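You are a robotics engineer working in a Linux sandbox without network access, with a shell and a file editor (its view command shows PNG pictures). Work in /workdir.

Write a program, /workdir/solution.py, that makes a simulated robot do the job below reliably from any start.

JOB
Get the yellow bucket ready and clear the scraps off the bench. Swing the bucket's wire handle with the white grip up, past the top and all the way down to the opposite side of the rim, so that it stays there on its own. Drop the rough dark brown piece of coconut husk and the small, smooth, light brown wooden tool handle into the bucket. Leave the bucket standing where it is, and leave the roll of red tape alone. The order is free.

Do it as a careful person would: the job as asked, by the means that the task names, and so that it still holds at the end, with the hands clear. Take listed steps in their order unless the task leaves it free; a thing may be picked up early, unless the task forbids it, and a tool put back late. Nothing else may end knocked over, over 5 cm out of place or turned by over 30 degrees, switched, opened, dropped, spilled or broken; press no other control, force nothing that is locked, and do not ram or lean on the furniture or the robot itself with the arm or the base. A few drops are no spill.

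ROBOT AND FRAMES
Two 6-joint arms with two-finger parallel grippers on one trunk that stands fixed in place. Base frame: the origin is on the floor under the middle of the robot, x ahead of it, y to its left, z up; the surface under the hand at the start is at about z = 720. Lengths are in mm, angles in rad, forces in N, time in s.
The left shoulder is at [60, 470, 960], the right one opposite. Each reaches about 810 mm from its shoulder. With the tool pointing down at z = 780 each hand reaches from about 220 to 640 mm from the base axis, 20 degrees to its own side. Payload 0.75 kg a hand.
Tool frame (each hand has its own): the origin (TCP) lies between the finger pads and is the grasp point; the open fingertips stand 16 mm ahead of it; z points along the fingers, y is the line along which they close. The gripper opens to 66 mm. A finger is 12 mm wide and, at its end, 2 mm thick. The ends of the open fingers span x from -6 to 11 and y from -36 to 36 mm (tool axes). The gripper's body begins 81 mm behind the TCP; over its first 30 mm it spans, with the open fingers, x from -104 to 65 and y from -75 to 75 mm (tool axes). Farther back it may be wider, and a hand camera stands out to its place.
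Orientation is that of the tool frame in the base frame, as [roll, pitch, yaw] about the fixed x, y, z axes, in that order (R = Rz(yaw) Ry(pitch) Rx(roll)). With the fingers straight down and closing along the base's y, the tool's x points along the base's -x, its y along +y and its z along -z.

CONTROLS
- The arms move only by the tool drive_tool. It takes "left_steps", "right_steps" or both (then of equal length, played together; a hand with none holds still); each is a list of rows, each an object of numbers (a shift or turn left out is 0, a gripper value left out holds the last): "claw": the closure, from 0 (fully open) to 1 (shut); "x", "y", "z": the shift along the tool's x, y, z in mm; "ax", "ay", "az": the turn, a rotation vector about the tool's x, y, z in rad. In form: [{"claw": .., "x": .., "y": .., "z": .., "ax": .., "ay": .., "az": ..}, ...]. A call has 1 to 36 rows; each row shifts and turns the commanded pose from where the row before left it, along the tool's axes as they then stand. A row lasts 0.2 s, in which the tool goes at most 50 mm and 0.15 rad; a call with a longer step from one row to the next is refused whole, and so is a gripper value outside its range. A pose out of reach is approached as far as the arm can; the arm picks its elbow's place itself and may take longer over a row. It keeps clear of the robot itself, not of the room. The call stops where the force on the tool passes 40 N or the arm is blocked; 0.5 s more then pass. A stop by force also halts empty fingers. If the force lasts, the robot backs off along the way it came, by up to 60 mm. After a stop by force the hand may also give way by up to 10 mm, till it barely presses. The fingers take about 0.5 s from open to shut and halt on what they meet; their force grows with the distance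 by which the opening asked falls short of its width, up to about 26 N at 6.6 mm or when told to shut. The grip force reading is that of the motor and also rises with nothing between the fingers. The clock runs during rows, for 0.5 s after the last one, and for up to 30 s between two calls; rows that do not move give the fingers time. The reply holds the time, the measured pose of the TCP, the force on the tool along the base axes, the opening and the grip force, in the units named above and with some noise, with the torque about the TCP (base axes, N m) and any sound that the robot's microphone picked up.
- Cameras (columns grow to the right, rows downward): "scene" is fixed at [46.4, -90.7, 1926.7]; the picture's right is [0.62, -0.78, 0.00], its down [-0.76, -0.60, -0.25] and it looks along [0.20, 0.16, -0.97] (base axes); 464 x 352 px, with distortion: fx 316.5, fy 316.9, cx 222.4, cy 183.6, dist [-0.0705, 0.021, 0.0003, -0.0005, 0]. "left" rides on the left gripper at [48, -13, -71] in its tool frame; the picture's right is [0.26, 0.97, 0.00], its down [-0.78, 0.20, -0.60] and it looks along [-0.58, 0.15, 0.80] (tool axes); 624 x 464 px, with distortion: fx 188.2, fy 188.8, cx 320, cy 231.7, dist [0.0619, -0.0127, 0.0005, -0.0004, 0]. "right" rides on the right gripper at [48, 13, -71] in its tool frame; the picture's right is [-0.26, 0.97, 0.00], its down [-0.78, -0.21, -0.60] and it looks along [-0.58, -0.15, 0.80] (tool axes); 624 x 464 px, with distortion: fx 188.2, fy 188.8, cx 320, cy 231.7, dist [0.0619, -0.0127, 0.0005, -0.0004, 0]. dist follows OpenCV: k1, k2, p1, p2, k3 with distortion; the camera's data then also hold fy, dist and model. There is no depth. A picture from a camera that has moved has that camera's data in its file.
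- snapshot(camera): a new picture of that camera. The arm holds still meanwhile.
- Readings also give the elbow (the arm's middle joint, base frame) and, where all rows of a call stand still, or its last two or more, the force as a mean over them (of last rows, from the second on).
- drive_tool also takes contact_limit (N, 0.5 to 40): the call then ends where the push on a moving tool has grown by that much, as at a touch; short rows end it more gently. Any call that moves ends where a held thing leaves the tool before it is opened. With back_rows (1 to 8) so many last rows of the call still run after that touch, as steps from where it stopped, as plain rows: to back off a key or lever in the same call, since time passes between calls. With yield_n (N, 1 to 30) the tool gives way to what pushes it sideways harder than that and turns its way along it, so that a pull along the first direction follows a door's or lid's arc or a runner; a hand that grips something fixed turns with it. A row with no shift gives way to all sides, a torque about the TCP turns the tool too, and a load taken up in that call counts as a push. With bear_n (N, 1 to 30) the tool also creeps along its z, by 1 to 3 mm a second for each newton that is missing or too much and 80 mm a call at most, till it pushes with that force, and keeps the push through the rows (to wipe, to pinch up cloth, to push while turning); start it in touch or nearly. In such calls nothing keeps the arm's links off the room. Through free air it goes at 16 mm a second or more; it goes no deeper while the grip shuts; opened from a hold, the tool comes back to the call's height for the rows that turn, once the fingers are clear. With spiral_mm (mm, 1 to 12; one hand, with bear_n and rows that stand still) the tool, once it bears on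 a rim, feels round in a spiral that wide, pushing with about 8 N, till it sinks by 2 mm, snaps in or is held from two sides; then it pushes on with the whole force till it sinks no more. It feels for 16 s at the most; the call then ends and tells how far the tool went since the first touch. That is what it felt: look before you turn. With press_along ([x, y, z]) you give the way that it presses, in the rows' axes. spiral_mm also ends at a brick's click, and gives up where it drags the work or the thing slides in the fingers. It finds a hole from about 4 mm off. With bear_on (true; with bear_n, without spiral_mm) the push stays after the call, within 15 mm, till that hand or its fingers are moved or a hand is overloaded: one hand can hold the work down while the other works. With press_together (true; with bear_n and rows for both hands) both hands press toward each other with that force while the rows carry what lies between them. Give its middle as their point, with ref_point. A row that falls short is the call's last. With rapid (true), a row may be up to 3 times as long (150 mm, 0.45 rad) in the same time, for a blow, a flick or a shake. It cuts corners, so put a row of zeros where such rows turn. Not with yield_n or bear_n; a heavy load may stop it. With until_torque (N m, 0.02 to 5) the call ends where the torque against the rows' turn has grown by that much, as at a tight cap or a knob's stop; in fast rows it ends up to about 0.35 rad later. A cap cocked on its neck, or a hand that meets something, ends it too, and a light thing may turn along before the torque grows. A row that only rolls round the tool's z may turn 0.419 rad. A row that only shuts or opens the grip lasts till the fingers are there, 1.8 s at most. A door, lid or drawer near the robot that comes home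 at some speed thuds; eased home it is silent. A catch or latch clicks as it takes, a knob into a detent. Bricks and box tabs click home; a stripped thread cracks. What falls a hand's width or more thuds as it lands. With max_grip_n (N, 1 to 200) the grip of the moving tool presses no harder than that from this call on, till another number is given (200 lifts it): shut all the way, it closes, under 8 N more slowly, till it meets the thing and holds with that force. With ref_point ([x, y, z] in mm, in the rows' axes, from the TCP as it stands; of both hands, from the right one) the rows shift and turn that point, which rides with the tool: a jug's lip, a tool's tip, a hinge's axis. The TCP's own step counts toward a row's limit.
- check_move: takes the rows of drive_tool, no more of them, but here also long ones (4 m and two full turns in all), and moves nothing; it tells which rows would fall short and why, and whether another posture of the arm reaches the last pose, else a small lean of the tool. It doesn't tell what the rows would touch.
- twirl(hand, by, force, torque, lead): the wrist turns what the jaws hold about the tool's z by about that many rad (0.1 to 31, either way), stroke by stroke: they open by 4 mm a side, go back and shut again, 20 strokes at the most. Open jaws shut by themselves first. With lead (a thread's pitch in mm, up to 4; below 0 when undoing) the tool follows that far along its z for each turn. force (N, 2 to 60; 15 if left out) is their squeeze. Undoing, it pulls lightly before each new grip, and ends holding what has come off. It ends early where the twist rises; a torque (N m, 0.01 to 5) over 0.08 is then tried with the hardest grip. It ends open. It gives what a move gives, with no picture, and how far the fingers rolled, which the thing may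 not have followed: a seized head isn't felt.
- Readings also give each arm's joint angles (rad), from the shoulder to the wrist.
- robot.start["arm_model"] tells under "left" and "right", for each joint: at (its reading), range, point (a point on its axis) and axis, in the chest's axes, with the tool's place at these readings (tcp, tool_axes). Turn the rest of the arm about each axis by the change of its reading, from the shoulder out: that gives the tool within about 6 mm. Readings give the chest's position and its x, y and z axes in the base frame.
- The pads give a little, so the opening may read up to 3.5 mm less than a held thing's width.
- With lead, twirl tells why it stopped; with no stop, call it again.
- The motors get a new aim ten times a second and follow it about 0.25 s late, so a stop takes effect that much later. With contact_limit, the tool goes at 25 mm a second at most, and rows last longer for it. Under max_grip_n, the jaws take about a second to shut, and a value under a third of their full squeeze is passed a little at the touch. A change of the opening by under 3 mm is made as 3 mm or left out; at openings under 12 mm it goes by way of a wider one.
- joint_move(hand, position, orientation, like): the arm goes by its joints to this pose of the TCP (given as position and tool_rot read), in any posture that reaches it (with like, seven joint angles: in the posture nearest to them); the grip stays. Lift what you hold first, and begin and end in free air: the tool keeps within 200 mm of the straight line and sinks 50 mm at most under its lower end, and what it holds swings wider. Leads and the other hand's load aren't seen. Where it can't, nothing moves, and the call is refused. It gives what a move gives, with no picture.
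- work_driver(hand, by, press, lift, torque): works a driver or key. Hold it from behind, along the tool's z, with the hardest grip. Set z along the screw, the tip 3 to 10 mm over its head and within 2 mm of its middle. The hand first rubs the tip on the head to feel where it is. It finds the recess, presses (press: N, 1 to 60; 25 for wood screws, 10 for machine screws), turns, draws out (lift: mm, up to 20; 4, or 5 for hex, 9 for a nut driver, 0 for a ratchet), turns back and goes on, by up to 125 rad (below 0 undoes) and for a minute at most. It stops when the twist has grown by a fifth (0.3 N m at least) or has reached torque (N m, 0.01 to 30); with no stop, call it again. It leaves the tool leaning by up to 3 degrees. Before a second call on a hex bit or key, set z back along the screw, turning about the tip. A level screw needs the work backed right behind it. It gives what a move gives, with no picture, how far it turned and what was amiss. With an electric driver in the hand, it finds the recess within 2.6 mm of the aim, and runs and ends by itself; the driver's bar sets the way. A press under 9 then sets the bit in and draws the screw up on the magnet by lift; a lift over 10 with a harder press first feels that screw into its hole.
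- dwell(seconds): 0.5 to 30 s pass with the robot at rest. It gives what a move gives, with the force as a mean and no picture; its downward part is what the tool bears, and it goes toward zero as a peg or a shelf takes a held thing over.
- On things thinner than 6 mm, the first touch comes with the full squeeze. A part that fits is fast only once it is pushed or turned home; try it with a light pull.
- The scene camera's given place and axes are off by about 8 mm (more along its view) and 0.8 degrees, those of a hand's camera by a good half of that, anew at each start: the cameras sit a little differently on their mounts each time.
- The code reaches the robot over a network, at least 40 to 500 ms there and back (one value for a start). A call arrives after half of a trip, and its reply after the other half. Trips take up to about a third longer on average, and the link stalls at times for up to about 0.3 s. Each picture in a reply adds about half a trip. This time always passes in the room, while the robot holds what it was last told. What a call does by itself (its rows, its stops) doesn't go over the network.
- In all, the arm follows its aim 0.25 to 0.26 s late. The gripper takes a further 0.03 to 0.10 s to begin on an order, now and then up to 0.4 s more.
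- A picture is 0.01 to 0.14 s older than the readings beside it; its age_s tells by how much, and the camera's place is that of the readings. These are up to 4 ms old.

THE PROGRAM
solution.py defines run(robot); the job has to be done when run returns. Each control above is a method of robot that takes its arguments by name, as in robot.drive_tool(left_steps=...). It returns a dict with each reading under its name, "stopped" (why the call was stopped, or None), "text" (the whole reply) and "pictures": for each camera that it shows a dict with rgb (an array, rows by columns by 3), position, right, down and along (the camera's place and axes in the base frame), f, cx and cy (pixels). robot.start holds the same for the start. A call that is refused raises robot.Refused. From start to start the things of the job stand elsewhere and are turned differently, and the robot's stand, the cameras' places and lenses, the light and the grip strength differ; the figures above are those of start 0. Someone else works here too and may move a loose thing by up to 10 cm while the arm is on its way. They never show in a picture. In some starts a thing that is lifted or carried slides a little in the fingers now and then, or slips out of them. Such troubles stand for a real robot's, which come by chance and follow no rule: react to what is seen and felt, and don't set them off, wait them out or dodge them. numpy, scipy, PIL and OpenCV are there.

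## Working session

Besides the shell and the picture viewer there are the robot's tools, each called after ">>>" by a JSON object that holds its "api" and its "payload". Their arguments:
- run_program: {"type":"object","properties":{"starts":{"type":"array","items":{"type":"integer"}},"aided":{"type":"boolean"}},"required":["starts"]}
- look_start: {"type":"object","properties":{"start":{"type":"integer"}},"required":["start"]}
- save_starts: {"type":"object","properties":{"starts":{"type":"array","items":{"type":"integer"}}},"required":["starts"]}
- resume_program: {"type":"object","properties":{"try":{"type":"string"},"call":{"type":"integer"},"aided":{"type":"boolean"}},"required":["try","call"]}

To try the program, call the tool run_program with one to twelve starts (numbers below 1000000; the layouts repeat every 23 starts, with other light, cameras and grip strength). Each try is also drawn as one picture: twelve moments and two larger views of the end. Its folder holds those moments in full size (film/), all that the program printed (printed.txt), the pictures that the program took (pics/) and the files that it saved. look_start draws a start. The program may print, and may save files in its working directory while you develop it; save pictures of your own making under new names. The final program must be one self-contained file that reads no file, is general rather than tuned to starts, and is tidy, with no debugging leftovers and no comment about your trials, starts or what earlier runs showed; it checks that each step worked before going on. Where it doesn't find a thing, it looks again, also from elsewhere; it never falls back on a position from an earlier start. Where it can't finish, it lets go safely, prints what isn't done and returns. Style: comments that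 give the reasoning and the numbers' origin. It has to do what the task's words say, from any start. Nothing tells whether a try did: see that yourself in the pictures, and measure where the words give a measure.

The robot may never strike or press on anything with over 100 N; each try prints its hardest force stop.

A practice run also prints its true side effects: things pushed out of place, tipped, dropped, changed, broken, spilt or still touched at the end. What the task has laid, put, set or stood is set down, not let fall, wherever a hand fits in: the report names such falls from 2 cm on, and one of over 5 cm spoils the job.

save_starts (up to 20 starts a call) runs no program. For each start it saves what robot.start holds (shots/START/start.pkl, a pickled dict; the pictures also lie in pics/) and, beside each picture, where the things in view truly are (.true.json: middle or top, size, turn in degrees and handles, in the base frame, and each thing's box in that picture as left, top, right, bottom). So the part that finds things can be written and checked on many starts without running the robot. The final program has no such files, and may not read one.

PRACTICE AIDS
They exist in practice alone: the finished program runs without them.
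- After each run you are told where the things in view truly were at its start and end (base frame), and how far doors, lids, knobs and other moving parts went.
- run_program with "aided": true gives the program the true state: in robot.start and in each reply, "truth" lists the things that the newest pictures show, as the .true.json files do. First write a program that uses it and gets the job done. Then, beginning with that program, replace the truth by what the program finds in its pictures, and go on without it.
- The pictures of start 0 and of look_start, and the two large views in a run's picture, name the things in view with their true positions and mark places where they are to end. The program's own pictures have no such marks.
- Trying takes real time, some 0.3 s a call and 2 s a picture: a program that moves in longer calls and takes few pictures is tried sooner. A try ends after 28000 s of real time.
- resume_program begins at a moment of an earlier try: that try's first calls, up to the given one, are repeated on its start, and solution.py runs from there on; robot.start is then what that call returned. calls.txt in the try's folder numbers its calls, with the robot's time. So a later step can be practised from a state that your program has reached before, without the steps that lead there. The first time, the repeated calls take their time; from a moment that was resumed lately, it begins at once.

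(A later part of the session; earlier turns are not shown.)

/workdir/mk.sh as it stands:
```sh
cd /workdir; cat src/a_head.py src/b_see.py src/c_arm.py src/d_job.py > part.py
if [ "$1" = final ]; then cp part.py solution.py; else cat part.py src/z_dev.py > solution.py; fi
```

```bash
cd /workdir && cat src/d_job.py src/z_dev.py
```

```text
# ---------------------------------------------------------------- planning

class Swing:
    """The poses of a hand whose jaws lie round the grip. Angles here are in degrees."""

    def __init__(self, hand, bucket, ahead):
        self.hand, self.ahead = hand, ahead
        self.hinge = at_height(bucket, HINGE_Z)
        self.across = -SIDE[hand] * np.cross(UP, ahead)  # along the hinge, away from the arm

    def outward(self, angle):
        return -np.cos(np.radians(angle)) * self.ahead + np.sin(np.radians(angle)) * UP

    def grip(self, angle):
        return self.hinge + BAIL_RADIUS * self.outward(angle)

    def pose(self, angle, tilt, depth, lead=0.0, skew=0.0, aside=-18.0):
        """The pose for the handle at this angle, with the fingers pointing down by tilt.

        Their ends reach past the grip's axis by depth, and their middle runs ahead of it by lead.
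        They cross the grip aside from its middle, since a rib of the bucket stands behind that.
        """
        onward = self.outward(tilt + 90)
        pointing = np.tan(np.radians(skew)) * self.across - self.outward(tilt)
        axes = tool_axes(pointing, SIDE[self.hand] * onward)
        ends = self.grip(angle) + aside * self.across + depth * pointing + lead * onward
        return ends - axes @ TIP, axes

    def way_over(self):
        """The poses from 50 degrees to as far down the other side as the jaws can bear the grip.

        For reach the wrist leans back, and toward its shoulder by no more than keeps the camera
        off the wire. Past the top the grip rests on the front finger; once that pushes nearly
        toward the hinge, it would wedge.
        """
        leans = sorted(product(range(37), range(41)), key=lambda p: p[0]**2 + 3 * p[1]**2)
        way = []
        for angle in range(50, 155, 8):
            tilt = np.interp(angle, [42, 90, 120, 150], [28, 66, 85, 92])
            depth = np.interp(angle, [110, 135], [24, 17])  # less as the rim comes near
            lead = np.interp(angle, [80, 110], [PLAY, -PLAY])
            poses = (self.pose(angle, tilt - less, depth, lead, skew)
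                     for skew, less in leans if angle - tilt + less <= 68)
            pose = next((pose for pose in poses if reachable(self.hand, pose)), None)
            if pose is None and angle < 115:
                raise Setback("the arm can't take the handle past the top")
            if pose is None:
                break
            way.append(pose)
        return way


def pose_beside(hand, bucket, ahead):
    """Where a hand sees the whole bucket, with the lug on its own side square on."""
    across = -SIDE[hand] * np.cross(UP, ahead)
    return (at_height(bucket - 320 * across, RIM_Z + 80),
            tool_axes(across - 0.6 * UP, SIDE[hand] * ahead))


def pose_above(hand, bucket):
    """Where a hand sees the bucket's rim and floor, as upright as its reach allows."""
    away = unit(at_height(bucket - shoulder(hand), 0))
    poses = [(at_height(bucket - 30 * away, RIM_Z + 110),
              tool_axes(lean * away - UP, -SIDE[hand] * away)) for lean in np.arange(0.3, 1.5, 0.1)]
    return next((pose for pose in poses if reachable(hand, pose)), poses[-1])


@dataclass
class Grasp:
    hand: str
    pose: tuple
    opening: float

    def backed(self, by):
        return self.pose[0] - by * self.pose[1][:, 2], self.pose[1]


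def plan_grasp(room, scrap, like=None):
    """The most upright grasp across a scrap that leaves room; with like, one close to that one."""
    _, width, height = scrap.size
    best, best_cost = None, np.inf
    hands = [like.hand] if like else SIDE
    for roll, pitch, opening, hand, sign in product(
            (0, 10, -10, 20, -20, 30, -30, 40, -40), (0, 12, -12, 24, -24, 36, -36, 48, -48),
            (OPEN, min(OPEN, width + 22)), hands, (1, -1)):
        closing = sign * np.cross(UP, scrap.along)
        axes = (rotation(np.radians(roll) * scrap.along) @ rotation(np.radians(pitch) * closing)
                @ tool_axes(-UP, closing))
        # The lower finger ends just over the bench, or 40 mm under the top of a tall scrap.
        level = BENCH + max(2, height - 40) + opening / 2 * abs(axes[2, 1])
        ends = scrap.centre + axes[:, 2] * (level - scrap.centre[2]) / axes[2, 2]
        grasp = Grasp(hand, (ends - axes @ TIP, axes), opening)
        # Costs are weighed against millimetres of room. A roll lifts one finger, so it costs most.
        cost = 0.1 * abs(pitch) + roll**2 / 40 + 0.2 * (OPEN - opening)
        cost += 0.02 * np.linalg.norm(ends - shoulder(hand))
        cost += (35 * np.linalg.norm(turn_between(like.pose[1], axes)) if like
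                 else np.linalg.norm(turn_between(DOWN, axes)))
        way = [grasp.backed(by) for by in (0, *HOVER)]
        if cost >= best_cost or not all(reachable(hand, pose) for pose in way):
            continue
        balls = hand_balls(hand, opening)
        gap = min(room.clearance(hand, grasp.pose, balls[6:]),
                  *(room.clearance(hand, pose, balls, bench=False) for pose in way))
        cost += max(0, 35 - gap)**2 / 25
        if gap > 3 and cost < best_cost:
            best, best_cost = grasp, cost
    if best is None:
        raise Setback("no hand has room to take it")
    return best


def plan_drop(room, arm):
    """Poses from over the bucket to as deep inside it as the loaded hand fits.

    High up, the hand has to lean toward its shoulder to reach; it straightens as it sinks.
    """
    balls = hand_balls(arm.hand, OPEN, arm.load)
    away = unit(at_height(room.bucket - shoulder(arm.hand), 0))

    def way_in(twist):
        way, last = [], (30, 20)
        for z in RIM_Z + np.array([100, 40, -20, -70, -110, -145, -175]):
            options = []
            for lean, short in product(range(0, 51, 10), range(-40, 41, 20)):
                axes = rotation(np.radians(lean) * np.cross(away, UP)) @ rot_z(twist) @ DOWN
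                pose = at_height(room.bucket, z) - short * away, axes
                gap = room.clearance(arm.hand, pose, balls) if reachable(arm.hand, pose) else 0
                if gap > 22:  # twice what the hand may be off
                    change = np.hypot(2 * (lean - last[0]), short - last[1])
                    options.append((change / 6 - min(gap, 40), (lean, short), pose))
            if not options:
                break
            _, last, pose = min(options, key=lambda option: option[0])
            way.append(pose)
        return way

    ways = [way for way in map(way_in, np.radians(range(0, 360, 40))) if len(way) >= 3]
    if not ways:
        raise Setback("the hand doesn't reach into the bucket")
    return min(ways, key=lambda w: np.linalg.norm(turn_between(arm.pose[1], w[0][1])) - len(w))


# ---------------------------------------------------------------- the job

class Job:
    def __init__(self, robot):
        self.robot = robot
        self.room = Room()
        self.arms = {hand: Arm(robot, hand, self.room) for hand in SIDE}
        self.scene_shift = np.zeros(3)  # brings the scene camera into line with the hands
        self.ahead = None  # the way that the handle has to swing
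        self.lifted = set()  # the scraps that have been in a hand
        self.empty_places = []  # where a close look found no scrap

    def overview(self):
        """A scene picture with both arms out of the way; it updates the bucket and the tape."""
        for arm in self.arms.values():
            arm.park()
        view = View(self.robot.snapshot(camera="scene")["pictures"]["scene"])
        view.eye += self.scene_shift
        bucket = find_bucket(view)
        if bucket is None:
            raise Setback("the bucket is not in sight")
        self.room.bucket = bucket
        self.note_tape(view)
        return view

    def note_tape(self, view):
        tape = find_tape(view)
        if tape is not None:
            self.room.tape = tape

    def nearer_arm(self):
        return self.arms["left" if self.room.bucket[1] > 0 else "right"]

    def calibrate(self):
        """Look at the bucket in postures like those of the job, and fit the joints' offsets."""
        self.overview()
        bucket, sightings = self.room.bucket, []
        for hand, arm in self.arms.items():
            side = SIDE[hand]
            low = at_height(bucket + [-60, 340 * side, 0], BENCH + 180)
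            for pose in ((low + 50 * UP, CAMERA_DOWN),
                         (low, tool_axes([0, -0.6 * side, -1], np.array([side, 0, 0]))),
                         pose_beside(hand, bucket, np.array([1, 0, 0])), pose_above(hand, bucket)):
                view = arm.look_from(pose)
                position, axes = arm.pose
                sightings.append((hand, arm.joints, (view.eye - position) @ axes,
                                  outline_rays(view) @ axes))
                if self.room.tape is None:
                    self.note_tape(view)
            arm.park()
        self.overview()
        if np.linalg.norm(self.room.bucket - bucket) > 6:
            raise Setback("the bucket was moved meanwhile")
        offsets, self.room.bucket = fit_offsets(sightings, bucket)
        self.scene_shift += self.room.bucket - bucket
        for hand, arm in self.arms.items():
            arm.offsets = offsets[hand]

    # The handle

    def swing_handle(self):
        view = self.overview()
        arm, bucket = self.nearer_arm(), self.room.bucket
        if self.ahead is not None and self.handle_is_over(arm):
            return
        ahead = find_swing_direction(view, bucket)
        if ahead is None:  # the rim may hide the grip from the scene camera
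            near = at_height(bucket - [200, 0, 0], RIM_Z + 120), rot_y(-0.45) @ DOWN
            ahead = find_swing_direction(arm.look_from(near), bucket)
        if ahead is None:
            raise Setback("the grip is not in sight")
        self.ahead = ahead
        swing = Swing(arm.hand, bucket, ahead)
        self.aim_at_grip(arm, swing)
        way = swing.way_over()
        try:
            self.hook(arm, swing)
            for pose in way:
                arm.settle(pose, within=5, step=8)
        finally:
            arm.fingers(OPEN)
            position, axes = arm.pose
            arm.straight((position - 50 * axes[:, 2] - 30 * axes[2, 2] * UP, axes), step=15)
        if not self.handle_is_over(arm):
            raise Setback("the handle doesn't lie on the far side")

    def aim_at_grip(self, arm, swing):
        """Look at the grip from near and nearer, and move the hinge to where that puts it."""
        for distance, asides in ((100, (15, -20, 45)), (55, (10, -5, 25))):
            for aside in np.add(asides, arm.mount_shift[0]):  # both ends have to be in the picture
                pose = swing.pose(REST, HOOK_TILT, -distance, lead=13, aside=aside)
                grip = find_grip(arm.look_from(pose), swing.grip(REST), swing.across)
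                if grip is not None:
                    break
            else:
                raise Setback("the hand's camera doesn't find the grip")
            swing.hinge = swing.hinge + grip - swing.grip(REST)

    @staticmethod
    def hook(arm, swing):
        """Lift the grip on the lower finger's end, then close the jaws loosely round it.

        The grip lies right at the bucket's lip, so the finger can go deep only over the rim.
        """
        bearing = OPEN / 2 - GRIP_RADIUS
        arm.settle(swing.pose(REST, HOOK_TILT, -25, lead=bearing - 10))
        arm.settle(swing.pose(REST, HOOK_TILT, 5, lead=bearing - 8), step=6)
        for angle, depth in ((5, 5), (15, 1), (24, 4), (34, 11), (42, 20)):
            arm.settle(swing.pose(angle, max(HOOK_TILT, angle - 14), depth, lead=bearing), step=6)
        arm.fingers(0, force=4)
        if not GRIP_RADIUS < arm.gap < 3 * GRIP_RADIUS:
            raise Setback("the grip is not between the fingers")
        arm.fingers(2 * (GRIP_RADIUS + PLAY))

    def handle_is_over(self, arm):
        view = arm.look_from(pose_beside(arm.hand, self.room.bucket, self.ahead))
        return sees_wire_down(view, self.room.bucket, self.ahead)

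    # The scraps

    def clear(self, kind):
        view = self.overview()
        if kind in self.lifted:  # it may have slipped out over the bucket
            if self.lies_inside(self.nearer_arm(), kind):
                return
            view = self.overview()
        scrap, grasp = self.aim_at_scrap(kind, self.search(kind, view))
        arm = self.arms[grasp.hand]
        try:
            self.take(arm, scrap, grasp)
            self.lifted.add(kind)
            way = plan_drop(self.room, arm)
            arm.travel(way[0])
            arm.settle(way[0], within=6)
        except Setback:
            if arm.holds():  # set it down again rather than let it fall
                arm.travel(grasp.backed(HOVER[1]))
                arm.straight(grasp.backed(3), step=10)
            arm.release()
            if arm.distance_to(grasp.pose) < HOVER[0]:
                arm.straight(grasp.backed(HOVER[1]))
            raise
        self.drop(arm, way)
        # One scrap may cover the other in the bucket; then it must at least be gone from the bench.
        if not self.lies_inside(arm, kind):
            if any(s.misfit < SURE for v in self.bench_views(self.overview())
                   for s in find_scraps(v, kind)):
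                raise Setback("it is still on the bench")

    def bench_views(self, overview):
        """The scene picture, then views from both hands that see round and under the bucket."""
        yield overview
        for x, y, z, lean in ((-20, 270, 1080, 0.0), (-90, 250, 1040, -0.2), (20, 240, 1040, 0.45),
                              (-90, 440, 1080, 0.0)):
            for hand in ("right", "left"):
                pose = (at_height(self.room.bucket + [x, y * SIDE[hand], 0], z),
                        tool_axes([lean, -0.2 * SIDE[hand], -1], DOWN[:, 1]))
                if reachable(hand, pose):
                    view = self.arms[hand].look_from(pose)
                    self.arms[hand].park()
                    self.note_tape(view)
                    yield view

    def search(self, kind, overview):
        """The first sure sight of a scrap, or else the likeliest in all views."""
        def doubt(scrap):
            visits = sum(np.linalg.norm(scrap.centre - place) < 30 for place in self.empty_places)
            return scrap.misfit + visits

        found = []
        for view in self.bench_views(overview):
            found = sorted(found + find_scraps(view, kind), key=doubt)
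            if found and doubt(found[0]) < SURE:
                break
        if not found:
            raise Setback("it is not in sight")
        return found[0]

    def aim_at_scrap(self, kind, scrap):
        """Close in on a scrap, with a new look at each stop, since someone may move it."""
        grasp, height = plan_grasp(self.room, scrap), HOVER[1]
        arm = self.arms[grasp.hand]
        for _ in range(8):
            view = arm.look_from(grasp.backed(height))
            self.note_tape(view)
            near = [s for s in find_scraps(view, kind)
                    if np.linalg.norm(s.centre - scrap.centre) < 150]
            if not near:
                self.empty_places.append(scrap.centre)
                raise Setback("it is not where it was seen")
            scrap = near[0]
            grasp = plan_grasp(self.room, scrap, like=grasp)
            aimed = (arm.distance_to(grasp.backed(height)) < height / 3
                     and np.linalg.norm(turn_between(grasp.pose[1], arm.pose[1])) < 0.25)
            if aimed and height == HOVER[0]:
                return scrap, grasp
            height = HOVER[0] if aimed else HOVER[1]
        raise Setback("the views of it don't agree")

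    @staticmethod
    def take(arm, scrap, grasp):
        length, width, height = scrap.size
        position, axes = grasp.pose
        arm.settle(grasp.backed(HOVER[0] - 8))
        # The arm gives 0.4 N a millimetre, so a finger that lands on something presses lightly.
        # The hand's height tells of that better than the force, which is mostly friction.
        arm.straight(grasp.backed(20), step=6, opening=grasp.opening)
        arm.straight(grasp.backed(6), step=5)
        arm.straight(grasp.pose, step=4)
        if arm.pose[0][2] > position[2] + 10:
            raise Setback("a finger landed on it")
        # In a rolled hand the lower finger rises as it closes; the hand follows it down.
        rise = (grasp.opening - width - 8) / 2 * abs(axes[2, 1] / axes[2, 2])
        if rise > 2:
            arm.fingers(width + 8)
            arm.straight(grasp.backed(-rise), step=4)
        arm.fingers(0)
        arm.load = [(*(scrap.centre + s * scrap.along - position) @ axes, max(width, height) / 2)
                    for s in np.linspace(-0.35, 0.35, 3) * length]
        if not arm.holds():
            raise Setback("the fingers missed it")
        arm.straight(grasp.backed(HOVER[1]), step=15)
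        if not arm.holds():
            raise Setback("it slipped out")

    @staticmethod
    def drop(arm, way):
        passed = way[:1]
        try:
            for pose in way[1:]:
                arm.straight(pose, step=20)
                passed.append(pose)
                if not arm.holds():
                    raise Setback("it slipped out")
        finally:
            arm.release()
            for pose in reversed(passed):
                arm.straight(pose, step=20)

    def lies_inside(self, arm, kind):
        view = arm.look_from(pose_above(arm.hand, self.room.bucket))
        return sees_inside(view, self.room.bucket, kind)

    def withdraw(self):
        for arm in self.arms.values():
            arm.release()
            arm.park()


def attempt(what, tries, step, *arguments):
    """Repeat a step until it works. Each try begins with a new look, so it meets what changed."""
    for _ in range(tries):
        try:
            step(*arguments)
            return True
        except Setback as setback:
            print(f"Setback in {what}: {setback}")
    return False


def run(robot):
    job = Job(robot)
    # The handle goes first, so that it lies on the far side, out of the way of the loaded hands.
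    # The big husk goes in before the wood, which it might otherwise hide.
    steps = [("swinging the handle over", 4, job.swing_handle)]
    steps += [(f"dropping the {kind} into the bucket", 8, job.clear, kind) for kind in (HUSK, WOOD)]
    calibrated = attempt("measuring the arms against the bucket", 3, job.calibrate)
    undone = [step[0] for step in steps if not (calibrated and attempt(*step))]
    if not attempt("withdrawing the hands", 3, job.withdraw):
        undone.append("withdrawing the hands")
    print("Not done: " + "; ".join(undone) if undone else "All done.")


# ---- dev tail
import pickle as _pk, sys as _sys, time as _time
np.set_printoptions(precision=1, suppress=True, linewidth=200)
_run = run
_LOG = []
_F = open('dev.txt', 'w'); _print = print
def _p(*a): _print(*a, file=_F, flush=True)
def _who():
    f = _sys._getframe(2); out = []
    while f and f.f_code.co_name != 'run':
        if f.f_code.co_name not in ('follow', 'move', 'straight', '<lambda>', 'w'): out.append(f.f_code.co_name)
        f = f.f_back
    return '<'.join(list(dict.fromkeys(out))[:2])
class _Spy:
    def __init__(s, r): s.r = r; s.start = r.start; s.Refused = r.Refused; s.n = 0; s.aided = 'truth' in r.start
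    def drive_tool(s, **k):
        r = s.r.drive_tool(**k); s.n += 1
        h = 'left' if 'left_steps' in k else 'right'
        loc = _sys._getframe(1).f_locals; goal = loc['poses'][-1]
        p, R = pose_at(h, loc['self'].offsets + joints_for(h, (np.array(r[h + '_position']), Rotation.from_euler('xyz', r[h + '_tool_rot']).as_matrix())))
        _p(f"  #{s.n} t{r['t']:.0f} {h[0]} {_who()} n{len(k[h+'_steps'])}", p, 'err', p - goal[0], round(np.degrees(np.linalg.norm(turn_between(R, goal[1]))), 1), 'F', r[h + '_ft_force'], 'gap', r[h + '_finger_gap'], (r['stopped'] or '')[:70], [l for l in r['text'].split('\n') if 'sound' in l.lower() or 'heard' in l.lower()] or '')
        return r
    def snapshot(s, **k):
        r = s.r.snapshot(**k); s.n += 1
        _p(f"  #{s.n} snap {k['camera']}", [(t['name'][-8:], t.get('now'), t['centre']) for t in r.get('truth', []) if 'bucket' in t['name']] or '')
        return r
    def __getattr__(s, n):
        s.n += 1
        return getattr(s.r, n)
def _wrap(name):
    f = globals()[name]
    def w(*a, **k):
        t0 = _time.process_time(); out = f(*a, **k)
        show = out[0] if name == 'measure_mount' else out
        if name == 'plan_grasp': show = (out.hand, out.pose[0], (out.pose[1][:, 2] * 10), (out.pose[1][:, 1] * 10), out.opening)
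        if name == 'plan_drop': show = (len(out), out[-1][0])
        if name == 'outline_rays': show = len(out)
        if name == 'find_scraps': show = [(x.centre, round(np.degrees(np.arctan2(x.along[1], x.along[0]))), x.size[1], round(x.misfit, 1), x.whole) for x in out]
        if name == 'fit_offsets':
            show = ([np.degrees(x) for x in out[0].values()], out[1], [round(188 * np.median(abs(outline_misses(p + R @ e, r @ R.T, out[1]))), 1) for h, q, e, r in a[0] if len(r) for p, R in [pose_at(h, q + out[0][h])]]); _LOG.append(['fit', a, out])
        _p(' >', name, ' '.join(str(show).replace('array', '').replace('np.float64', '').split()), f'{_time.process_time()-t0:.1f}s')
        if isinstance(a[0], View): _LOG.append((name, a[0].pic, a[0].eye.copy(), np.packbits(a[0].blind), [x for x in a[1:] if not isinstance(x, Scrap)]))
        return out
    globals()[name] = w
for _n in [n for n in list(globals()) if n.startswith(('find_', 'plan_', 'measure_', 'sees_', 'fit_', 'outline_rays'))]: _wrap(_n)
_init = View.__init__
def _i(s, p): _init(s, p); s.pic = p
View.__init__ = _i
def run(robot):
    try: _run(_Spy(robot))
    finally: _pk.dump(_LOG, open('log.pkl', 'wb'))
_settle = Arm.settle
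def settle(s, *a, **k):
    _settle(s, *a, **k)
    if s.robot.aided and _sys._getframe(1).f_code.co_name in ('xx',): s.robot.snapshot(camera=s.hand)
Arm.settle = settle
def print(*a): _p(*a); _print(*a)
```

```bash
cd /workdir && sh mk.sh && python -c "import solution"
```

```text
(no output)
```

>>> {"api": "run_program", "payload": {"starts": [9,15], "aided": true}}

```text
start 9: the program ran to its end; ended at 302 s after 166 calls; force stops 0; side effects: none; picture: runs/010_start9/film.png
truly, at the start (base frame, mm): bucket handle middle [260.0, 12.0, 958.0], turned to 93.0 degrees (shut 93.0, open -93.0); piece of coconut husk middle [314.0, -211.0, 748.0], turned -152.0 degrees; bucket middle [392.0, 13.0, 852.0], turned -90.0 degrees; loose wooden handle middle [342.0, 195.0, 732.0], turned -90.0 degrees; insulating tape middle [272.0, -387.0, 729.0], turned -90.0 degrees
truly, at the end (base frame, mm): bucket handle middle [523.0, 13.0, 958.0], turned to -93.0 degrees (shut 93.0, open -93.0); piece of coconut husk middle [364.0, 32.0, 737.0], turned -131.0 degrees; bucket middle [391.0, 13.0, 852.0], turned -90.0 degrees; loose wooden handle middle [405.0, -5.0, 736.0], turned -104.0 degrees; insulating tape middle [272.0, -387.0, 729.0], turned -90.0 degrees
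truly, parts that move: bucket handle turns from 93 (shut) to -93 (open) degrees: 93 at the start, -93 to 93 on the way, -93 at the end; tape drawer slides from 0 (shut) to 260 (open) mm: 0 at the start, 0 to 0 on the way, 0 at the end; tool drawer slides from 0 (shut) to 260 (open) mm: 0 at the start, 0 to 0 on the way, 0 at the end
All done.

start 15: the program ran to its end; ended at 255 s after 156 calls; force stops 0; side effects: none; picture: runs/010_start15/film.png
truly, at the start (base frame, mm): bucket handle middle [260.0, -38.0, 958.0], turned to 93.0 degrees (shut 93.0, open -93.0); piece of coconut husk middle [252.0, -281.0, 748.0], turned -86.0 degrees; bucket middle [392.0, -38.0, 852.0], turned -90.0 degrees; loose wooden handle middle [343.0, 145.0, 732.0], turned -90.0 degrees
truly, at the end (base frame, mm): bucket handle middle [511.0, -40.0, 958.0], turned to -93.0 degrees (shut 93.0, open -93.0); piece of coconut husk middle [383.0, -49.0, 737.0], turned 32.0 degrees; bucket middle [378.0, -39.0, 852.0], turned -91.0 degrees; loose wooden handle middle [409.0, 31.0, 736.0], turned 177.0 degrees; insulating tape middle [272.0, -438.0, 729.0], turned -90.0 degrees
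truly, parts that move: bucket handle turns from 93 (shut) to -93 (open) degrees: 93 at the start, -93 to 93 on the way, -93 at the end
Setback in swinging the handle over: the handle doesn't lie on the far side
All done.
```

```bash
cd /workdir && cut -c1-190 runs/010_start15/dev.txt | head -150
```

```text
  #1 t4 r travel<park n13 [ 296.7 -472.  1142.5] err [-3.3 -2.   2.5] 1.1 F [12.9, -1.1, 10.8] gap 65.9  
  #2 snap scene [('t handle', 93.0, [260.0, -38.0, 958.0]), ('bucket', None, [392.0, -38.0, 852.0])]
 > find_bucket [382. 0.2 985. ] 0.0s
 > find_tape [ 264.5 -390.8 740. ] 0.0s
  #3 t7 l travel<look_from n10 [323.9 340.1 950.9] err [ 1.9 -0.1  0.9] 1.0 F [3.7, -0.4, 6.2] gap 65.9  
  #4 t8 l look<look_from n1 [323.4 339.5 949.4] err [-0.5 -0.6 -1.5] 0.3 F [-0.3, 2.1, 4.5] gap 65.9  
  #5 snap left [('t handle', 93.0, [260.0, -38.0, 958.0]), ('bucket', None, [392.0, -38.0, 852.0])]
 > measure_mount [-1.8 3.4 12. ] 0.2s
 > outline_rays 31 0.0s
  #6 t13 l travel<look_from n21 [322.4 340.7 902. ] err [0.4 0.5 2. ] 1.2 F [14.0, -2.5, -3.2] gap 65.9  
  #7 t14 l look<look_from n1 [322.6 340.9 902.1] err [0.2 0.2 0.1] 0.2 F [15.2, -3.5, -3.5] gap 65.9  
  #8 snap left [('t handle', 93.0, [260.0, -38.0, 958.0]), ('bucket', None, [392.0, -38.0, 852.0])]
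 > outline_rays 118 0.0s
  #9 t17 l travel<look_from n6 [ 380.5  320.8 1066.6] err [-1.5  0.6  1.6] 0.8 F [-11.5, -2.3, -4.7] gap 65.9  
  #10 t18 l look<look_from n1 [ 380.5  321.2 1068.2] err [-0.   0.4  1.6] 0.1 F [-13.4, -1.8, -5.7] gap 65.9  
  #11 snap left [('t handle', 93.0, [260.0, -38.0, 958.0]), ('bucket', None, [392.0, -38.0, 852.0])]
 > outline_rays 111 0.0s
  #12 t23 l travel<look_from n24 [ 365.2   24.4 1091.7] err [ 0.1 -0.5 -3.3] 1.0 F [-15.0, 22.3, -14.6] gap 65.9  
  #13 t24 l look<look_from n1 [ 365.4   24.3 1091.9] err [ 0.2 -0.1  0.2] 0.2 F [-15.4, 23.1, -14.0] gap 65.9  
  #14 snap left [('t handle', 93.0, [260.0, -38.0, 958.0]), ('bucket', None, [392.0, -38.0, 852.0])]
 > outline_rays 178 0.0s
  #15 t29 l travel<park n19 [ 300.4  468.4 1144.4] err [ 0.4 -1.6  4.4] 0.9 F [13.5, -1.4, 8.9] gap 65.9  
  #16 t32 r travel<look_from n8 [ 321.7 -340.3  952.9] err [-0.3 -0.5  2.9] 1.0 F [3.5, 0.0, 7.5] gap 65.9  
  #17 t32 r look<look_from n1 [ 321.8 -340.1  951.7] err [ 0.1  0.2 -1.2] 0.1 F [2.9, 0.2, 6.8] gap 65.9  
  #18 snap right [('t handle', 93.0, [260.0, -38.0, 958.0]), ('bucket', None, [392.0, -38.0, 852.0])]
 > measure_mount [-0.4 -0.2 -0.4] 0.2s
 > outline_rays 26 0.0s
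  #19 t38 r travel<look_from n21 [ 323.7 -338.4  899.6] err [ 1.7  1.4 -0.4] 1.6 F [14.9, 2.1, -2.1] gap 65.9  
  #20 t39 r look<look_from n1 [ 323.5 -338.8  899.3] err [-0.2 -0.4 -0.3] 0.2 F [14.8, 2.1, -2.5] gap 65.9  
  #21 snap right [('t handle', 93.0, [260.0, -38.0, 958.0]), ('bucket', None, [392.0, -38.0, 852.0])]
 > outline_rays 92 0.0s
  #22 t41 r travel<look_from n6 [ 377.5 -322.4 1062.8] err [-4.5 -2.6 -2.2] 0.8 F [-13.7, 2.8, -5.3] gap 65.9  
  #23 t42 r look<look_from n1 [ 377.8 -322.3 1064. ] err [0.3 0.1 1.2] 0.2 F [-12.7, 2.4, -5.1] gap 65.9  
  #24 snap right [('t handle', 93.0, [260.0, -38.0, 958.0]), ('bucket', None, [392.0, -38.0, 852.0])]
 > outline_rays 120 0.0s
  #25 t48 r travel<look_from n24 [ 365.5  -27.  1097.7] err [ 0.4 -2.4  2.7] 0.9 F [-16.2, -23.2, -14.5] gap 65.9  
  #26 t49 r look<look_from n1 [ 365.8  -26.8 1097.7] err [0.3 0.2 0. ] 0.1 F [-14.9, -24.3, -14.6] gap 65.9  
  #27 snap right [('t handle', 93.0, [260.0, -38.0, 958.0]), ('bucket', None, [392.0, -38.0, 852.0])]
 > outline_rays 135 0.0s
  #28 t54 r travel<park n19 [ 300.8 -469.7 1137.8] err [ 0.8  0.3 -2.2] 1.4 F [12.0, 0.4, 9.1] gap 65.9  
  #29 snap scene [('t handle', 93.0, [260.0, -38.0, 958.0]), ('bucket', None, [392.0, -38.0, 852.0])]
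 > find_bucket [382.1 0.2 985. ] 0.0s
 > find_tape [ 264.5 -390.7 740. ] 0.0s
 > fit_offsets ([([ 1.4, -0.1, -0.3, -4. , 1.2, -1. ]), ([ 1.4, 0.2, -0.2, -4.1, 0.5, -5.1])], ([389.6, -41. , 985. ]), [(0.6), (0.4), (0.3), (0.5), (0.7), (0.5), (0.3), (0.3)]) 1.4s
  #30 snap scene [('t handle', 93.0, [260.0, -38.0, 958.0]), ('bucket', None, [392.0, -38.0, 852.0])]
 > find_bucket [389.7 -41.1 985. ] 0.0s
 > find_tape [ 272. -432.1 740. ] 0.0s
 > find_swing_direction [1. 0. 0.] 0.0s
  #31 t63 r travel<look_from n30 [122.4 -27.2 998.9] err [-7.4  0.4  4.8] 1.0 F [-1.6, 4.0, 4.8] gap 65.9  
  #32 t64 r look<look_from n1 [122.2 -27.2 997.9] err [-0.2 -0.1 -1. ] 0.1 F [-2.4, 3.7, 6.1] gap 65.9  
  #33 snap right [('t handle', 93.0, [260.0, -38.0, 958.0]), ('bucket', None, [392.0, -38.0, 852.0])]
 > find_grip [248.8 -38.4 962.2] 0.1s
  #34 t66 r travel<look_from n2 [181.8 -26.3 982.5] err [-0.1  0.1 -7.2] 1.1 F [-3.4, 19.3, -6.1] gap 65.9  
  #35 t67 r look<look_from n1 [183.  -26.3 982.6] err [1.2 0.  0.1] 0.1 F [-3.5, 19.5, -6.0] gap 65.9  
  #36 snap right [('t handle', 93.0, [260.0, -38.0, 958.0]), ('bucket', None, [392.0, -38.0, 852.0])]
 > find_grip [248.2 -38.4 962. ] 0.1s
  #37 t68 r settle<hook n3 [212.1 -52.  982.8] err [ 1.1  1.5 -0.5] 0.2 F [-3.1, 18.5, -4.8] gap 65.9  
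  #38 t70 r settle<hook n5 [241.9 -52.6 978.5] err [ 1.1  0.4 -0.5] 0.5 F [-0.1, 14.9, -4.0] gap 65.9  
  #39 t72 r settle<hook n5 [ 244.   -53.6 1005.8] err [ 1.2 -0.6 -1.7] 0.5 F [-0.3, -2.9, -10.4] gap 65.9  
  #40 t74 r settle<hook n5 [ 242.6  -54.4 1034. ] err [-0.8 -1.5 -0. ] 0.3 F [0.9, -0.7, -9.9] gap 65.9  
  #41 t75 r settle<hook n5 [ 254.7  -53.8 1056.4] err [ 0.5 -1.1  1. ] 0.3 F [-2.3, -1.4, -9.5] gap 65.9  
  #42 t77 r settle<hook n5 [ 276.9  -51.9 1076.7] err [0.  0.5 0.3] 0.4 F [-1.3, -0.4, -10.7] gap 65.9  
  #43 t79 r settle<hook n5 [ 300.1  -51.1 1089.7] err [-0.8  0.9  1.8] 0.2 F [-1.5, -1.0, -8.9] gap 65.9  
  #44 t83 r fingers<hook n1 [ 300.6  -50.4 1089.7] err [ 0.6  0.6 -0.1] 0.6 F [-1.6, -1.2, -3.1] gap 19.2  
  #45 t84 r fingers<hook n1 [ 300.5  -50.4 1089.7] err [-0.1 -0.   0. ] 0.0 F [1.0, 3.4, -6.3] gap 38.5  
  #46 t85 r settle<swing_handle n2 [ 313.6  -51.  1090.5] err [0.5 0.7 3.7] 0.9 F [-4.1, -14.8, -7.1] gap 38.5  
  #47 t86 r settle<swing_handle n3 [ 330.9  -51.3 1100.8] err [0.7 0.2 3. ] 0.5 F [-6.5, -19.1, -9.2] gap 38.1  
  #48 t88 r settle<swing_handle n3 [ 349.9  -50.8 1108.7] err [1.2 0.3 2.5] 0.4 F [-7.4, -19.8, -9.6] gap 38.1  
  #49 t89 r settle<swing_handle n3 [ 369.7  -52.2 1114.1] err [ 1.6 -1.4  2.1] 0.5 F [-10.7, -21.3, -12.3] gap 38.1  
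  #50 t90 r settle<swing_handle n3 [ 389.2  -52.2 1112.3] err [ 2.  -1.7 -2.1] 0.2 F [-13.8, -23.4, -15.0] gap 38.1  
  #51 t92 r settle<swing_handle n2 [ 406.5  -50.7 1114.3] err [ 3.2 -0.8  1.3] 0.8 F [-16.1, -25.4, -17.5] gap 38.1  
  #52 t93 r settle<swing_handle n2 [ 424.2  -47.  1096.4] err [  5.1   1.8 -13.2] 1.9 F [15.6, 20.7, 10.8] gap 38.1  
  #53 t94 r settle<swing_handle n2 [ 420.9  -49.1 1106.2] err [ 1.8 -0.3 -3.4] 0.4 F [16.6, 20.2, 9.7] gap 38.1  
  #54 t95 r settle<swing_handle n2 [ 432.9  -50.9 1109.6] err [-1.6 -3.1  5.9] 0.5 F [-18.2, -20.2, -13.1] gap 38.1  
  #55 t96 r settle<swing_handle n1 [ 435.6  -47.3 1106.1] err [1.1 0.5 2.4] 0.5 F [-19.0, -23.5, -16.1] gap 38.5  
  #56 t97 r settle<swing_handle n3 [ 452.8  -45.2 1100.2] err [2.  1.7 3. ] 0.7 F [-2.6, -2.4, 2.5] gap 38.1  
  #57 t99 r settle<swing_handle n3 [ 472.6  -46.  1082.4] err [ 4.   1.1 -7. ] 0.2 F [9.3, 8.2, 9.6] gap 38.5  
  #58 t100 r settle<swing_handle n2 [ 470.4  -47.1 1077. ] err [  1.7   0.  -12.4] 1.4 F [10.4, 7.5, 0.1] gap 38.5  
  #59 t101 r settle<swing_handle n2 [ 466.6  -42.8 1087. ] err [-2.   4.3 -2.5] 0.4 F [0.0, -0.4, -9.9] gap 38.1  
  #60 t102 r settle<swing_handle n1 [ 467.4  -45.9 1093.3] err [-1.3  1.2  3.8] 0.4 F [23.5, 22.2, 11.3] gap 38.1  
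  #61 t103 r settle<swing_handle n3 [ 482.3  -49.6 1084.9] err [-2.5 -2.2  5.5] 0.7 F [4.5, 4.6, 8.4] gap 38.1  
  #62 t104 r settle<swing_handle n1 [ 484.6  -47.4 1076.9] err [-0.3  0.  -2.5] 0.2 F [-25.0, -20.9, -14.7] gap 38.1  
  #63 t106 r settle<swing_handle n3 [ 501.5  -46.3 1067.4] err [2.1 0.8 0.9] 0.3 F [-26.9, -19.4, -14.0] gap 38.1  
  #64 t107 r settle<swing_handle n3 [ 514.5  -44.6 1047.6] err [ 2.4  2.1 -2.5] 0.3 F [0.8, 2.0, 6.3] gap 38.1  
  #65 t108 r fingers<swing_handle n1 [ 514.8  -44.8 1043.4] err [ 0.2 -0.2 -4.2] 0.5 F [-23.7, -15.4, -8.6] gap 65.9  
  #66 t110 r swing_handle<attempt n5 [ 509.   -72.  1096.6] err [  0.6  -0.6 -13.7] 1.4 F [-25.1, -15.3, -13.2] gap 65.9  
  #67 t113 r travel<look_from n12 [ 395.9 -362.  1064.6] err [ 0.7 -1.  -0.4] 0.5 F [16.7, -2.1, 0.4] gap 65.9  
  #68 t114 r look<look_from n1 [ 395.2 -362.2 1064.6] err [-0.7 -0.2 -0. ] 0.2 F [17.2, -2.1, 0.7] gap 65.9  
  #69 snap right [('t handle', -93.0, [511.0, -41.0, 958.0]), ('bucket', None, [378.0, -39.0, 852.0])]
 > sees_wire_down False 0.0s
Setback in swinging the handle over: the handle doesn't lie on the far side
  #70 t119 r travel<park n21 [ 296.1 -470.8 1137.2] err [-3.9 -0.8 -2.8] 1.4 F [0.9, -1.5, -10.1] gap 65.9  
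  #71 snap scene [('t handle', -93.0, [511.0, -41.0, 958.0]), ('bucket', None, [378.0, -39.0, 852.0])]
 > find_bucket [375. -42.6 985. ] 0.0s
 > find_tape [ 272.1 -432.3 740. ] 0.0s
  #72 t124 r travel<look_from n20 [ 379.5 -363.1 1069.9] err [-1.1 -0.5  4.9] 1.8 F [2.5, -1.5, 7.0] gap 65.9  
  #73 t125 r look<look_from n1 [ 380.  -363.  1069.6] err [ 0.5  0.1 -0.3] 0.2 F [2.9, -1.1, 6.1] gap 65.9  
  #74 snap right [('t handle', -93.0, [511.0, -41.0, 958.0]), ('bucket', None, [378.0, -39.0, 852.0])]
 > sees_wire_down True 0.0s
  #75 t130 r travel<park n21 [ 297.2 -470.7 1136.2] err [-2.8 -0.7 -3.8] 1.0 F [1.7, -1.3, -9.4] gap 65.9  
  #76 snap scene [('t handle', -93.0, [511.0, -41.0, 958.0]), ('bucket', None, [378.0, -39.0, 852.0])]
 > find_bucket [375. -42.6 985. ] 0.0s
 > find_tape [ 272.1 -432.2 740. ] 0.0s
 > find_scraps [(([ 254. , -284.1, 748. ]), 96, 27, (1.0), True), (([ 257.6, -288.3, 733.5]), 96, 56, (2.9), True)] 0.0s
 > plan_grasp ('right', ([ 259.4, -290.2, 761.3]), ([-3.5, 1.7, -9.2]), ([ 9.3, 1. , -3.4]), 66.0) 0.1s
  #77 t135 r travel<look_from n17 [ 303.8 -308.4  877.7] err [1.8 2.5 6. ] 1.1 F [4.0, -0.3, 7.5] gap 65.9  
  #78 t136 r look<look_from n1 [ 303.3 -308.2  877.2] err [-0.5  0.2 -0.5] 0.1 F [3.4, 0.9, 7.5] gap 65.9  
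  #79 snap right [('t handle', -93.0, [511.0, -41.0, 958.0]), ('bucket', None, [378.0, -39.0, 852.0])]
 > find_tape [ 273.6 -432. 740. ] 0.0s
 > find_scraps [(([ 246.6, -285. , 748. ]), 94, 27, (1.2), True), (([ 239.9, -286. , 733.5]), 94, 56, (1.9), True)] 0.0s
 > plan_grasp ('right', ([ 250.8, -290.7, 758.4]), ([-3.5, 1.8, -9.2]), ([ 9.4, 0.7, -3.4]), 49) 0.1s
  #80 t138 r travel<look_from n3 [ 270.4 -296.6  809.8] err [0.4 4.1 0.8] 0.5 F [3.7, 1.1, 5.7] gap 65.9  
  #81 t139 r look<look_from n1 [ 269.6 -296.6  808.9] err [-0.8  0.  -0.9] 0.1 F [4.7, 0.2, 6.8] gap 65.9  
  #82 snap right [('t handle', -93.0, [511.0, -41.0, 958.0]), ('bucket', None, [378.0, -39.0, 852.0])]
 > find_tape [ 273.2 -425.7 740. ] 0.0s
 > find_scraps [(([ 245.8, -284.2, 748. ]), 94, 27, (1.3), True), (([ 239.1, -286.7, 733.5]), 94, 56, (2.1), True)] 0.0s
 > plan_grasp ('right', ([ 250. , -289.8, 758.4]), ([-3.5, 1.8, -9.2]), ([ 9.4, 0.7, -3.4]), 49) 0.1s
  #83 t140 r settle<take n1 [ 264.5 -296.5  801.1] err [-1.9  1.9 -0.5] 0.3 F [3.9, 0.2, 7.0] gap 65.9  
  #84 t142 r take<clear n5 [ 256.6 -291.5  775.7] err [-0.4  1.9 -1.1] 0.5 F [4.9, 0.2, 7.3] gap 48.8  
  #85 t143 r take<clear n3 [ 250.5 -290.6  761.3] err [-1.6  0.3 -2.6] 0.4 F [5.6, 1.5, 7.2] gap 48.8  
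  #86 t144 r take<clear n1 [ 248.8 -290.6  756.4] err [-1.2 -0.7 -2. ] 0.3 F [5.8, 1.2, 6.3] gap 48.8  
  #87 t145 r fingers<take n1 [ 247.6 -290.8  754.5] err [-1.2 -0.2 -2. ] 0.3 F [-0.1, -0.2, 3.9] gap 35.1  
  #88 t146 r take<clear n1 [ 247.4 -288.9  754.6] err [-1.7  0.4 -1.4] 0.5 F [8.8, 3.6, -8.6] gap 35.1  
  #89 t147 r fingers<take n1 [ 247.4 -288.4  754.5] err [ 0.   0.6 -0.1] 0.2 F [7.1, 2.5, -0.6] gap 25.2  
  #90 t150 r take<clear n9 [ 288.2 -312.5  865.5] err [-3.8 -0.9 -3.2] 0.3 F [-2.2, 0.7, -10.6] gap 25.2  
 > plan_drop (7, ([375. , -42.6, 810. ])) 0.2s
  #91 t158 r travel<clear n35 [ 359.2  -64.  1091.1] err [-3.9 -5.3  6.1] 1.5 F [0.9, 3.8, 7.6] gap 25.2  
  #92 t159 r settle<clear n1 [ 364.4  -60.5 1077.9] err [ 1.3 -1.8 -7.1] 0.6 F [-12.8, -13.6, -9.1] gap 25.2  
  #93 t160 r settle<clear n1 [ 363.5  -58.6 1087.8] err [0.4 0.1 2.8] 0.1 F [-9.1, -12.7, -8.6] gap 25.2  
  #94 t161 r drop<clear n4 [ 365.6  -55.2 1024.7] err [ 2.5  3.5 -0.3] 0.4 F [1.2, 2.0, 7.6] gap 25.2  
  #95 t163 r drop<clear n4 [375.4 -41.6 960.6] err [ 0.5  1.  -4.4] 0.8 F [-12.4, -16.9, -5.5] gap 25.2  
  #96 t164 r drop<clear n3 [376.2 -42.3 912.8] err [ 1.3  0.3 -2.2] 0.7 F [2.3, 2.7, 6.2] gap 25.2  
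  #97 t165 r drop<clear n2 [375.  -40.8 866.9] err [ 0.   1.8 -8.1] 0.8 F [3.5, 2.4, 5.2] gap 25.2  
  #98 t166 r drop<clear n2 [375.  -44.2 828.7] err [ -0.   -1.6 -11.3] 1.2 F [1.8, 3.6, 5.8] gap 25.2  
  #99 t168 r drop<clear n2 [370.8 -45.4 795. ] err [ -4.1  -2.7 -15. ] 1.4 F [-12.8, -18.1, 2.5] gap 25.2  
  #100 t169 r fingers<release n1 [370.6 -44.7 795. ] err [-0.2  0.7 -0.1] 0.2 F [-12.2, -15.7, 3.0] gap 65.9  
  #101 t170 r drop<clear n1 [370.4 -44.5 795.1] err [ -4.6  -1.9 -14.9] 1.7 F [9.7, 13.4, -4.1] gap 65.9  
  #102 t171 r drop<clear n3 [376.4 -42.7 837.8] err [ 1.5 -0.1 -2.2] 0.5 F [12.8, 17.0, -4.9] gap 65.9  
  #103 t172 r drop<clear n2 [375.7 -46.1 873.2] err [ 0.8 -3.5 -1.8] 0.4 F [-0.6, -1.9, -9.9] gap 65.9  
  #104 t174 r drop<clear n3 [373.  -39.3 916.5] err [-2.   3.3  1.5] 0.4 F [-2.0, -0.9, -11.1] gap 65.9  
  #105 t175 r drop<clear n3 [376.6 -43.  966.6] err [ 1.6 -0.4  1.6] 0.5 F [-1.8, 0.8, -9.6] gap 65.9  
  #106 t177 r drop<clear n4 [ 363.2  -57.3 1028.5] err [0.1 1.4 3.5] 0.6 F [13.1, 14.9, 2.4] gap 65.9  
  #107 t178 r drop<clear n3 [ 362.8  -61.  1080.2] err [-0.3 -2.2 -4.8] 0.3 F [0.2, 1.6, -10.6] gap 65.9  
  #108 t182 r travel<look_from n13 [ 357.2  -67.7 1106.9] err [ 0.  -0.9 11.9] 0.6 F [-13.5, -18.3, -13.9] gap 65.9  
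  #109 t183 r look<look_from n1 [ 357.3  -67.5 1107.4] err [0.1 0.2 0.5] 0.2 F [-13.4, -19.4, -13.8] gap 65.9  
  #110 snap right [('t handle', -93.0, [511.0, -41.0, 958.0]), ('bucket', None, [378.0, -39.0, 852.0])]
 > sees_inside True 0.0s
  #111 t187 r travel<park n17 [ 300.5 -470.8 1138.4] err [ 0.5 -0.8 -1.6] 1.5 F [13.0, 0.6, 8.5] gap 65.9  
  #112 snap scene [('t handle', -93.0, [511.0, -41.0, 958.0]), ('bucket', None, [378.0, -39.0, 852.0])]
 > find_bucket [374.8 -42.5 985. ] 0.0s
```

```bash
cd /workdir && sed -i "s/in ('xx',)/in ('swing_handle','hook')/" src/z_dev.py && sh mk.sh && cut -c1-170 runs/010_start9/dev.txt | sed -n '38,100p'
```

```text
 > outline_rays 134 0.0s
  #27 t55 r travel<park n19 [ 293.9 -468.1 1146.1] err [-6.1  1.9  6.1] 0.8 F [9.7, 1.0, 6.9] gap 65.9  
  #28 snap scene [('t handle', 93.0, [260.0, 12.0, 958.0]), ('bucket', None, [392.0, 13.0, 852.0])]
 > find_bucket [409.3 12.2 985. ] 0.1s
 > find_tape [ 298.7 -385.1 740. ] 0.0s
 > fit_offsets ([([-0.5, -0.3, -0.4, -1.4, -3.6, 0.3]), ([-0.4, -0.3, -0.4, -1.5, 0.2, -2.8])], ([401. , 4.8, 985. ]), [(0.7), (0.5), (0.3), (1.8), (1.1), (0.5), (0.2), (
  #29 snap scene [('t handle', 93.0, [260.0, 12.0, 958.0]), ('bucket', None, [392.0, 13.0, 852.0])]
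 > find_bucket [401. 4.9 985. ] 0.0s
 > find_tape [ 290.5 -392.5 740. ] 0.0s
 > find_swing_direction [1. 0. 0.] 0.0s
  #30 t65 l travel<look_from n32 [140.6 -17.6 991.5] err [-1.1 -0.3 -2.5] 0.9 F [-1.1, -3.5, 5.3] gap 65.9  
  #31 t66 l look<look_from n1 [140.5 -17.6 990.6] err [-0.1  0.  -0.9] 0.1 F [-0.4, -4.2, 4.3] gap 65.9  
  #32 snap left [('t handle', 93.0, [260.0, 12.0, 958.0]), ('bucket', None, [392.0, 13.0, 852.0])]
 > find_grip [257.5 8.1 959.7] 0.0s
  #33 t68 l travel<look_from n2 [190.4  -7.9 979. ] err [-0.6 -2.2 -8.2] 1.3 F [-3.6, -20.2, -6.2] gap 65.9  
  #34 t70 l look<look_from n1 [191.2  -7.2 978.7] err [ 0.8  0.7 -0.2] 0.3 F [-3.3, -18.0, -5.5] gap 65.9  
  #35 snap left [('t handle', 93.0, [260.0, 12.0, 958.0]), ('bucket', None, [392.0, 13.0, 852.0])]
 > find_grip [256. 7.8 959.9] 0.0s
  #36 t72 l settle<hook n3 [216.8  21.3 981.8] err [-1.6 -0.4  0.6] 0.2 F [-3.1, -19.0, -5.7] gap 65.9  
  #37 t74 l settle<hook n6 [248.9  23.  976.6] err [ 0.8  0.8 -0.3] 0.2 F [-1.3, -12.3, -2.7] gap 65.9  
  #38 t76 l settle<hook n5 [ 251.2   23.7 1004.7] err [ 1.   1.4 -0.8] 0.1 F [-0.1, -0.2, -9.4] gap 65.9  
  #39 t78 l settle<hook n5 [ 250.9   22.8 1032.1] err [0.2 0.6 0.2] 0.2 F [2.1, 0.2, -9.7] gap 65.9  
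  #40 t80 l settle<hook n4 [ 261.8   21.5 1054.8] err [ 0.3 -0.9  1.5] 0.3 F [-1.5, -0.7, -8.9] gap 65.9  
  #41 t81 l settle<hook n5 [ 283.3   21.  1077. ] err [-0.9 -1.8  2.7] 0.6 F [-1.4, -1.3, -8.7] gap 65.9  
  #42 t82 l settle<hook n1 [ 285.    21.  1078.4] err [ 0.8 -1.9  4.1] 0.9 F [0.5, -21.9, -0.6] gap 65.9  
  #43 t84 l settle<hook n1 [ 284.9   22.4 1076.5] err [ 0.7 -0.4  2.1] 0.3 F [1.5, -10.3, 2.1] gap 65.9  
  #44 t85 l settle<hook n5 [ 308.3   23.8 1087.3] err [0.1 0.5 1.4] 0.3 F [-1.8, -1.2, -7.1] gap 65.9  
  #45 t90 l fingers<hook n1 [ 308.3   23.  1088.2] err [ 0.1 -0.7  0.9] 0.4 F [0.9, -5.8, 0.0] gap 19.4  
  #46 t91 l fingers<hook n1 [ 308.4   23.1 1088.4] err [0.1 0.  0.2] 0.2 F [0.4, -6.8, -5.1] gap 38.5  
  #47 t92 l settle<swing_handle n2 [ 319.6   24.  1086.7] err [-0.8  0.5  1.9] 0.5 F [-4.4, 13.8, -5.0] gap 38.5  
  #48 t94 l settle<swing_handle n3 [ 338.    24.7 1099.8] err [0.5 0.9 4.1] 0.2 F [-6.2, 20.7, -7.6] gap 38.5  
  #49 t95 l settle<swing_handle n3 [ 355.7   24.7 1106.8] err [-0.2  0.6  2.7] 0.6 F [-8.5, 21.6, -10.0] gap 38.5  
  #50 t97 l settle<swing_handle n3 [ 376.2   25.1 1112.4] err [0.7 0.7 2.5] 0.0 F [-12.0, 24.0, -13.0] gap 38.5  
  #51 t98 l settle<swing_handle n3 [ 395.3   25.3 1116.2] err [0.9 1.1 3.7] 0.4 F [-13.0, 24.2, -14.8] gap 38.5  
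  #52 t100 l settle<swing_handle n3 [ 412.3   22.2 1106.2] err [ 1.7 -1.4 -5. ] 0.8 F [8.6, -16.1, 8.2] gap 38.5  
  #53 t101 l settle<swing_handle n1 [ 411.4   21.4 1103.3] err [ 0.8 -2.2 -7.8] 0.7 F [18.2, -28.4, 13.3] gap 38.5  
  #54 t102 l settle<swing_handle n2 [ 410.1   23.1 1107.8] err [-0.5 -0.5 -3.4] 0.7 F [0.3, 2.3, -9.4] gap 38.5  
  #55 t104 l settle<swing_handle n3 [ 427.1   24.6 1107.5] err [ 0.3  1.3 -0.1] 0.4 F [7.8, -11.7, 3.5] gap 38.5  
  #56 t105 l settle<swing_handle n3 [ 444.6   24.5 1102.6] err [2.4 1.7 1.2] 0.3 F [5.3, -8.6, 7.7] gap 38.5  
  #57 t107 l settle<swing_handle n3 [ 460.9   25.8 1104.1] err [2.3 3.5 9.4] 1.0 F [3.6, -2.5, 8.2] gap 38.5  
  #58 t108 l settle<swing_handle n2 [ 462.2   24.7 1096.3] err [3.6 2.4 1.7] 0.9 F [4.8, -2.3, 9.8] gap 38.5  
  #59 t110 l settle<swing_handle n3 [ 475.1   21.8 1081.9] err [-0.8 -0.9 -5.2] 0.6 F [-15.2, 14.5, -5.8] gap 38.5  
  #60 t111 l settle<swing_handle n1 [ 476.4   21.6 1084.8] err [ 0.5 -1.1 -2.3] 0.5 F [-9.8, 9.2, -11.2] gap 38.5  
  #61 t112 l settle<swing_handle n3 [ 492.5   24.3 1075.1] err [ 0.2  0.3 -1.7] 0.5 F [0.2, -0.4, 5.5] gap 38.5  
  #62 t114 l settle<swing_handle n3 [ 508.3   25.  1060.5] err [ 1.4  0.4 -3.1] 0.3 F [3.7, -3.7, 7.4] gap 38.5  
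  #63 t115 l settle<swing_handle n3 [ 521.    24.5 1044.5] err [ 1.3 -0.2 -2.7] 0.1 F [-25.0, 18.2, -9.3] gap 38.5  
  #64 t116 l fingers<swing_handle n1 [ 521.5   23.2 1044.6] err [ 0.6 -1.3  0.1] 0.4 F [-25.9, 18.7, -10.0] gap 65.9  
  #65 t118 l swing_handle<attempt n5 [ 514.1   52.  1093.8] err [  1.2  -0.6 -14. ] 1.1 F [-0.2, -1.0, -8.5] gap 65.9  
  #66 t121 l travel<look_from n11 [ 394.3  324.5 1076.2] err [-1.1 -0.3 11.2] 0.9 F [14.9, -0.3, 0.1] gap 65.9  
  #67 t122 l look<look_from n1 [ 393.9  324.8 1075.5] err [-0.4  0.3 -0.7] 0.3 F [15.3, -1.3, -0.5] gap 65.9  
  #68 snap left [('t handle', -93.0, [523.0, 13.0, 958.0]), ('bucket', None, [391.0, 13.0, 852.0])]
 > sees_wire_down True 0.0s
  #69 t128 l travel<park n21 [ 293.1  469.9 1150.5] err [-6.9 -0.1 10.5] 2.0 F [1.6, 0.6, -8.4] gap 65.9  
  #70 snap scene [('t handle', -93.0, [523.0, 13.0, 958.0]), ('bucket', None, [391.0, 13.0, 852.0])]
 > find_bucket [398.3 4.9 985. ] 0.0s
 > find_tape [ 290.5 -392.5 740. ] 0.0s
 > find_scraps [(([ 330.3, -220.1, 748. ]), -152, 27, (0.9), True), (([ 334.1, -221.3, 733.5]), -152, 56, (3.2), True)] 0.0s
 > plan_grasp ('right', ([ 334.2, -220. , 757.5]), ([-0.8, 1.5, -9.8]), ([-4.7, 8.7, 1.7]), 66.0) 0.1s
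  #71 t132 r travel<look_from n13 [ 343.  -237.6  877.3] err [-1.   0.7  1.7] 0.2 F [2.3, 0.2, 5.2] gap 65.9  
  #72 t134 r look<look_from n1 [ 342.6 -237.7  876.5] err [-0.4 -0.2 -0.8] 0.1 F [1.6, -0.2, 6.6] gap 65.9  
  #73 snap right [('t handle', -93.0, [523.0, 13.0, 958.0]), ('bucket', None, [391.0, 13.0, 852.0])]
 > find_tape [ 293.9 -382.5 740. ] 0.0s
 > find_scraps [(([ 318.9, -216.3, 748. ]), -153, 27, (1.0), True), (([ 320.2, -213.2, 733.5]), -153, 56, (3.1), True)] 0.0s
```

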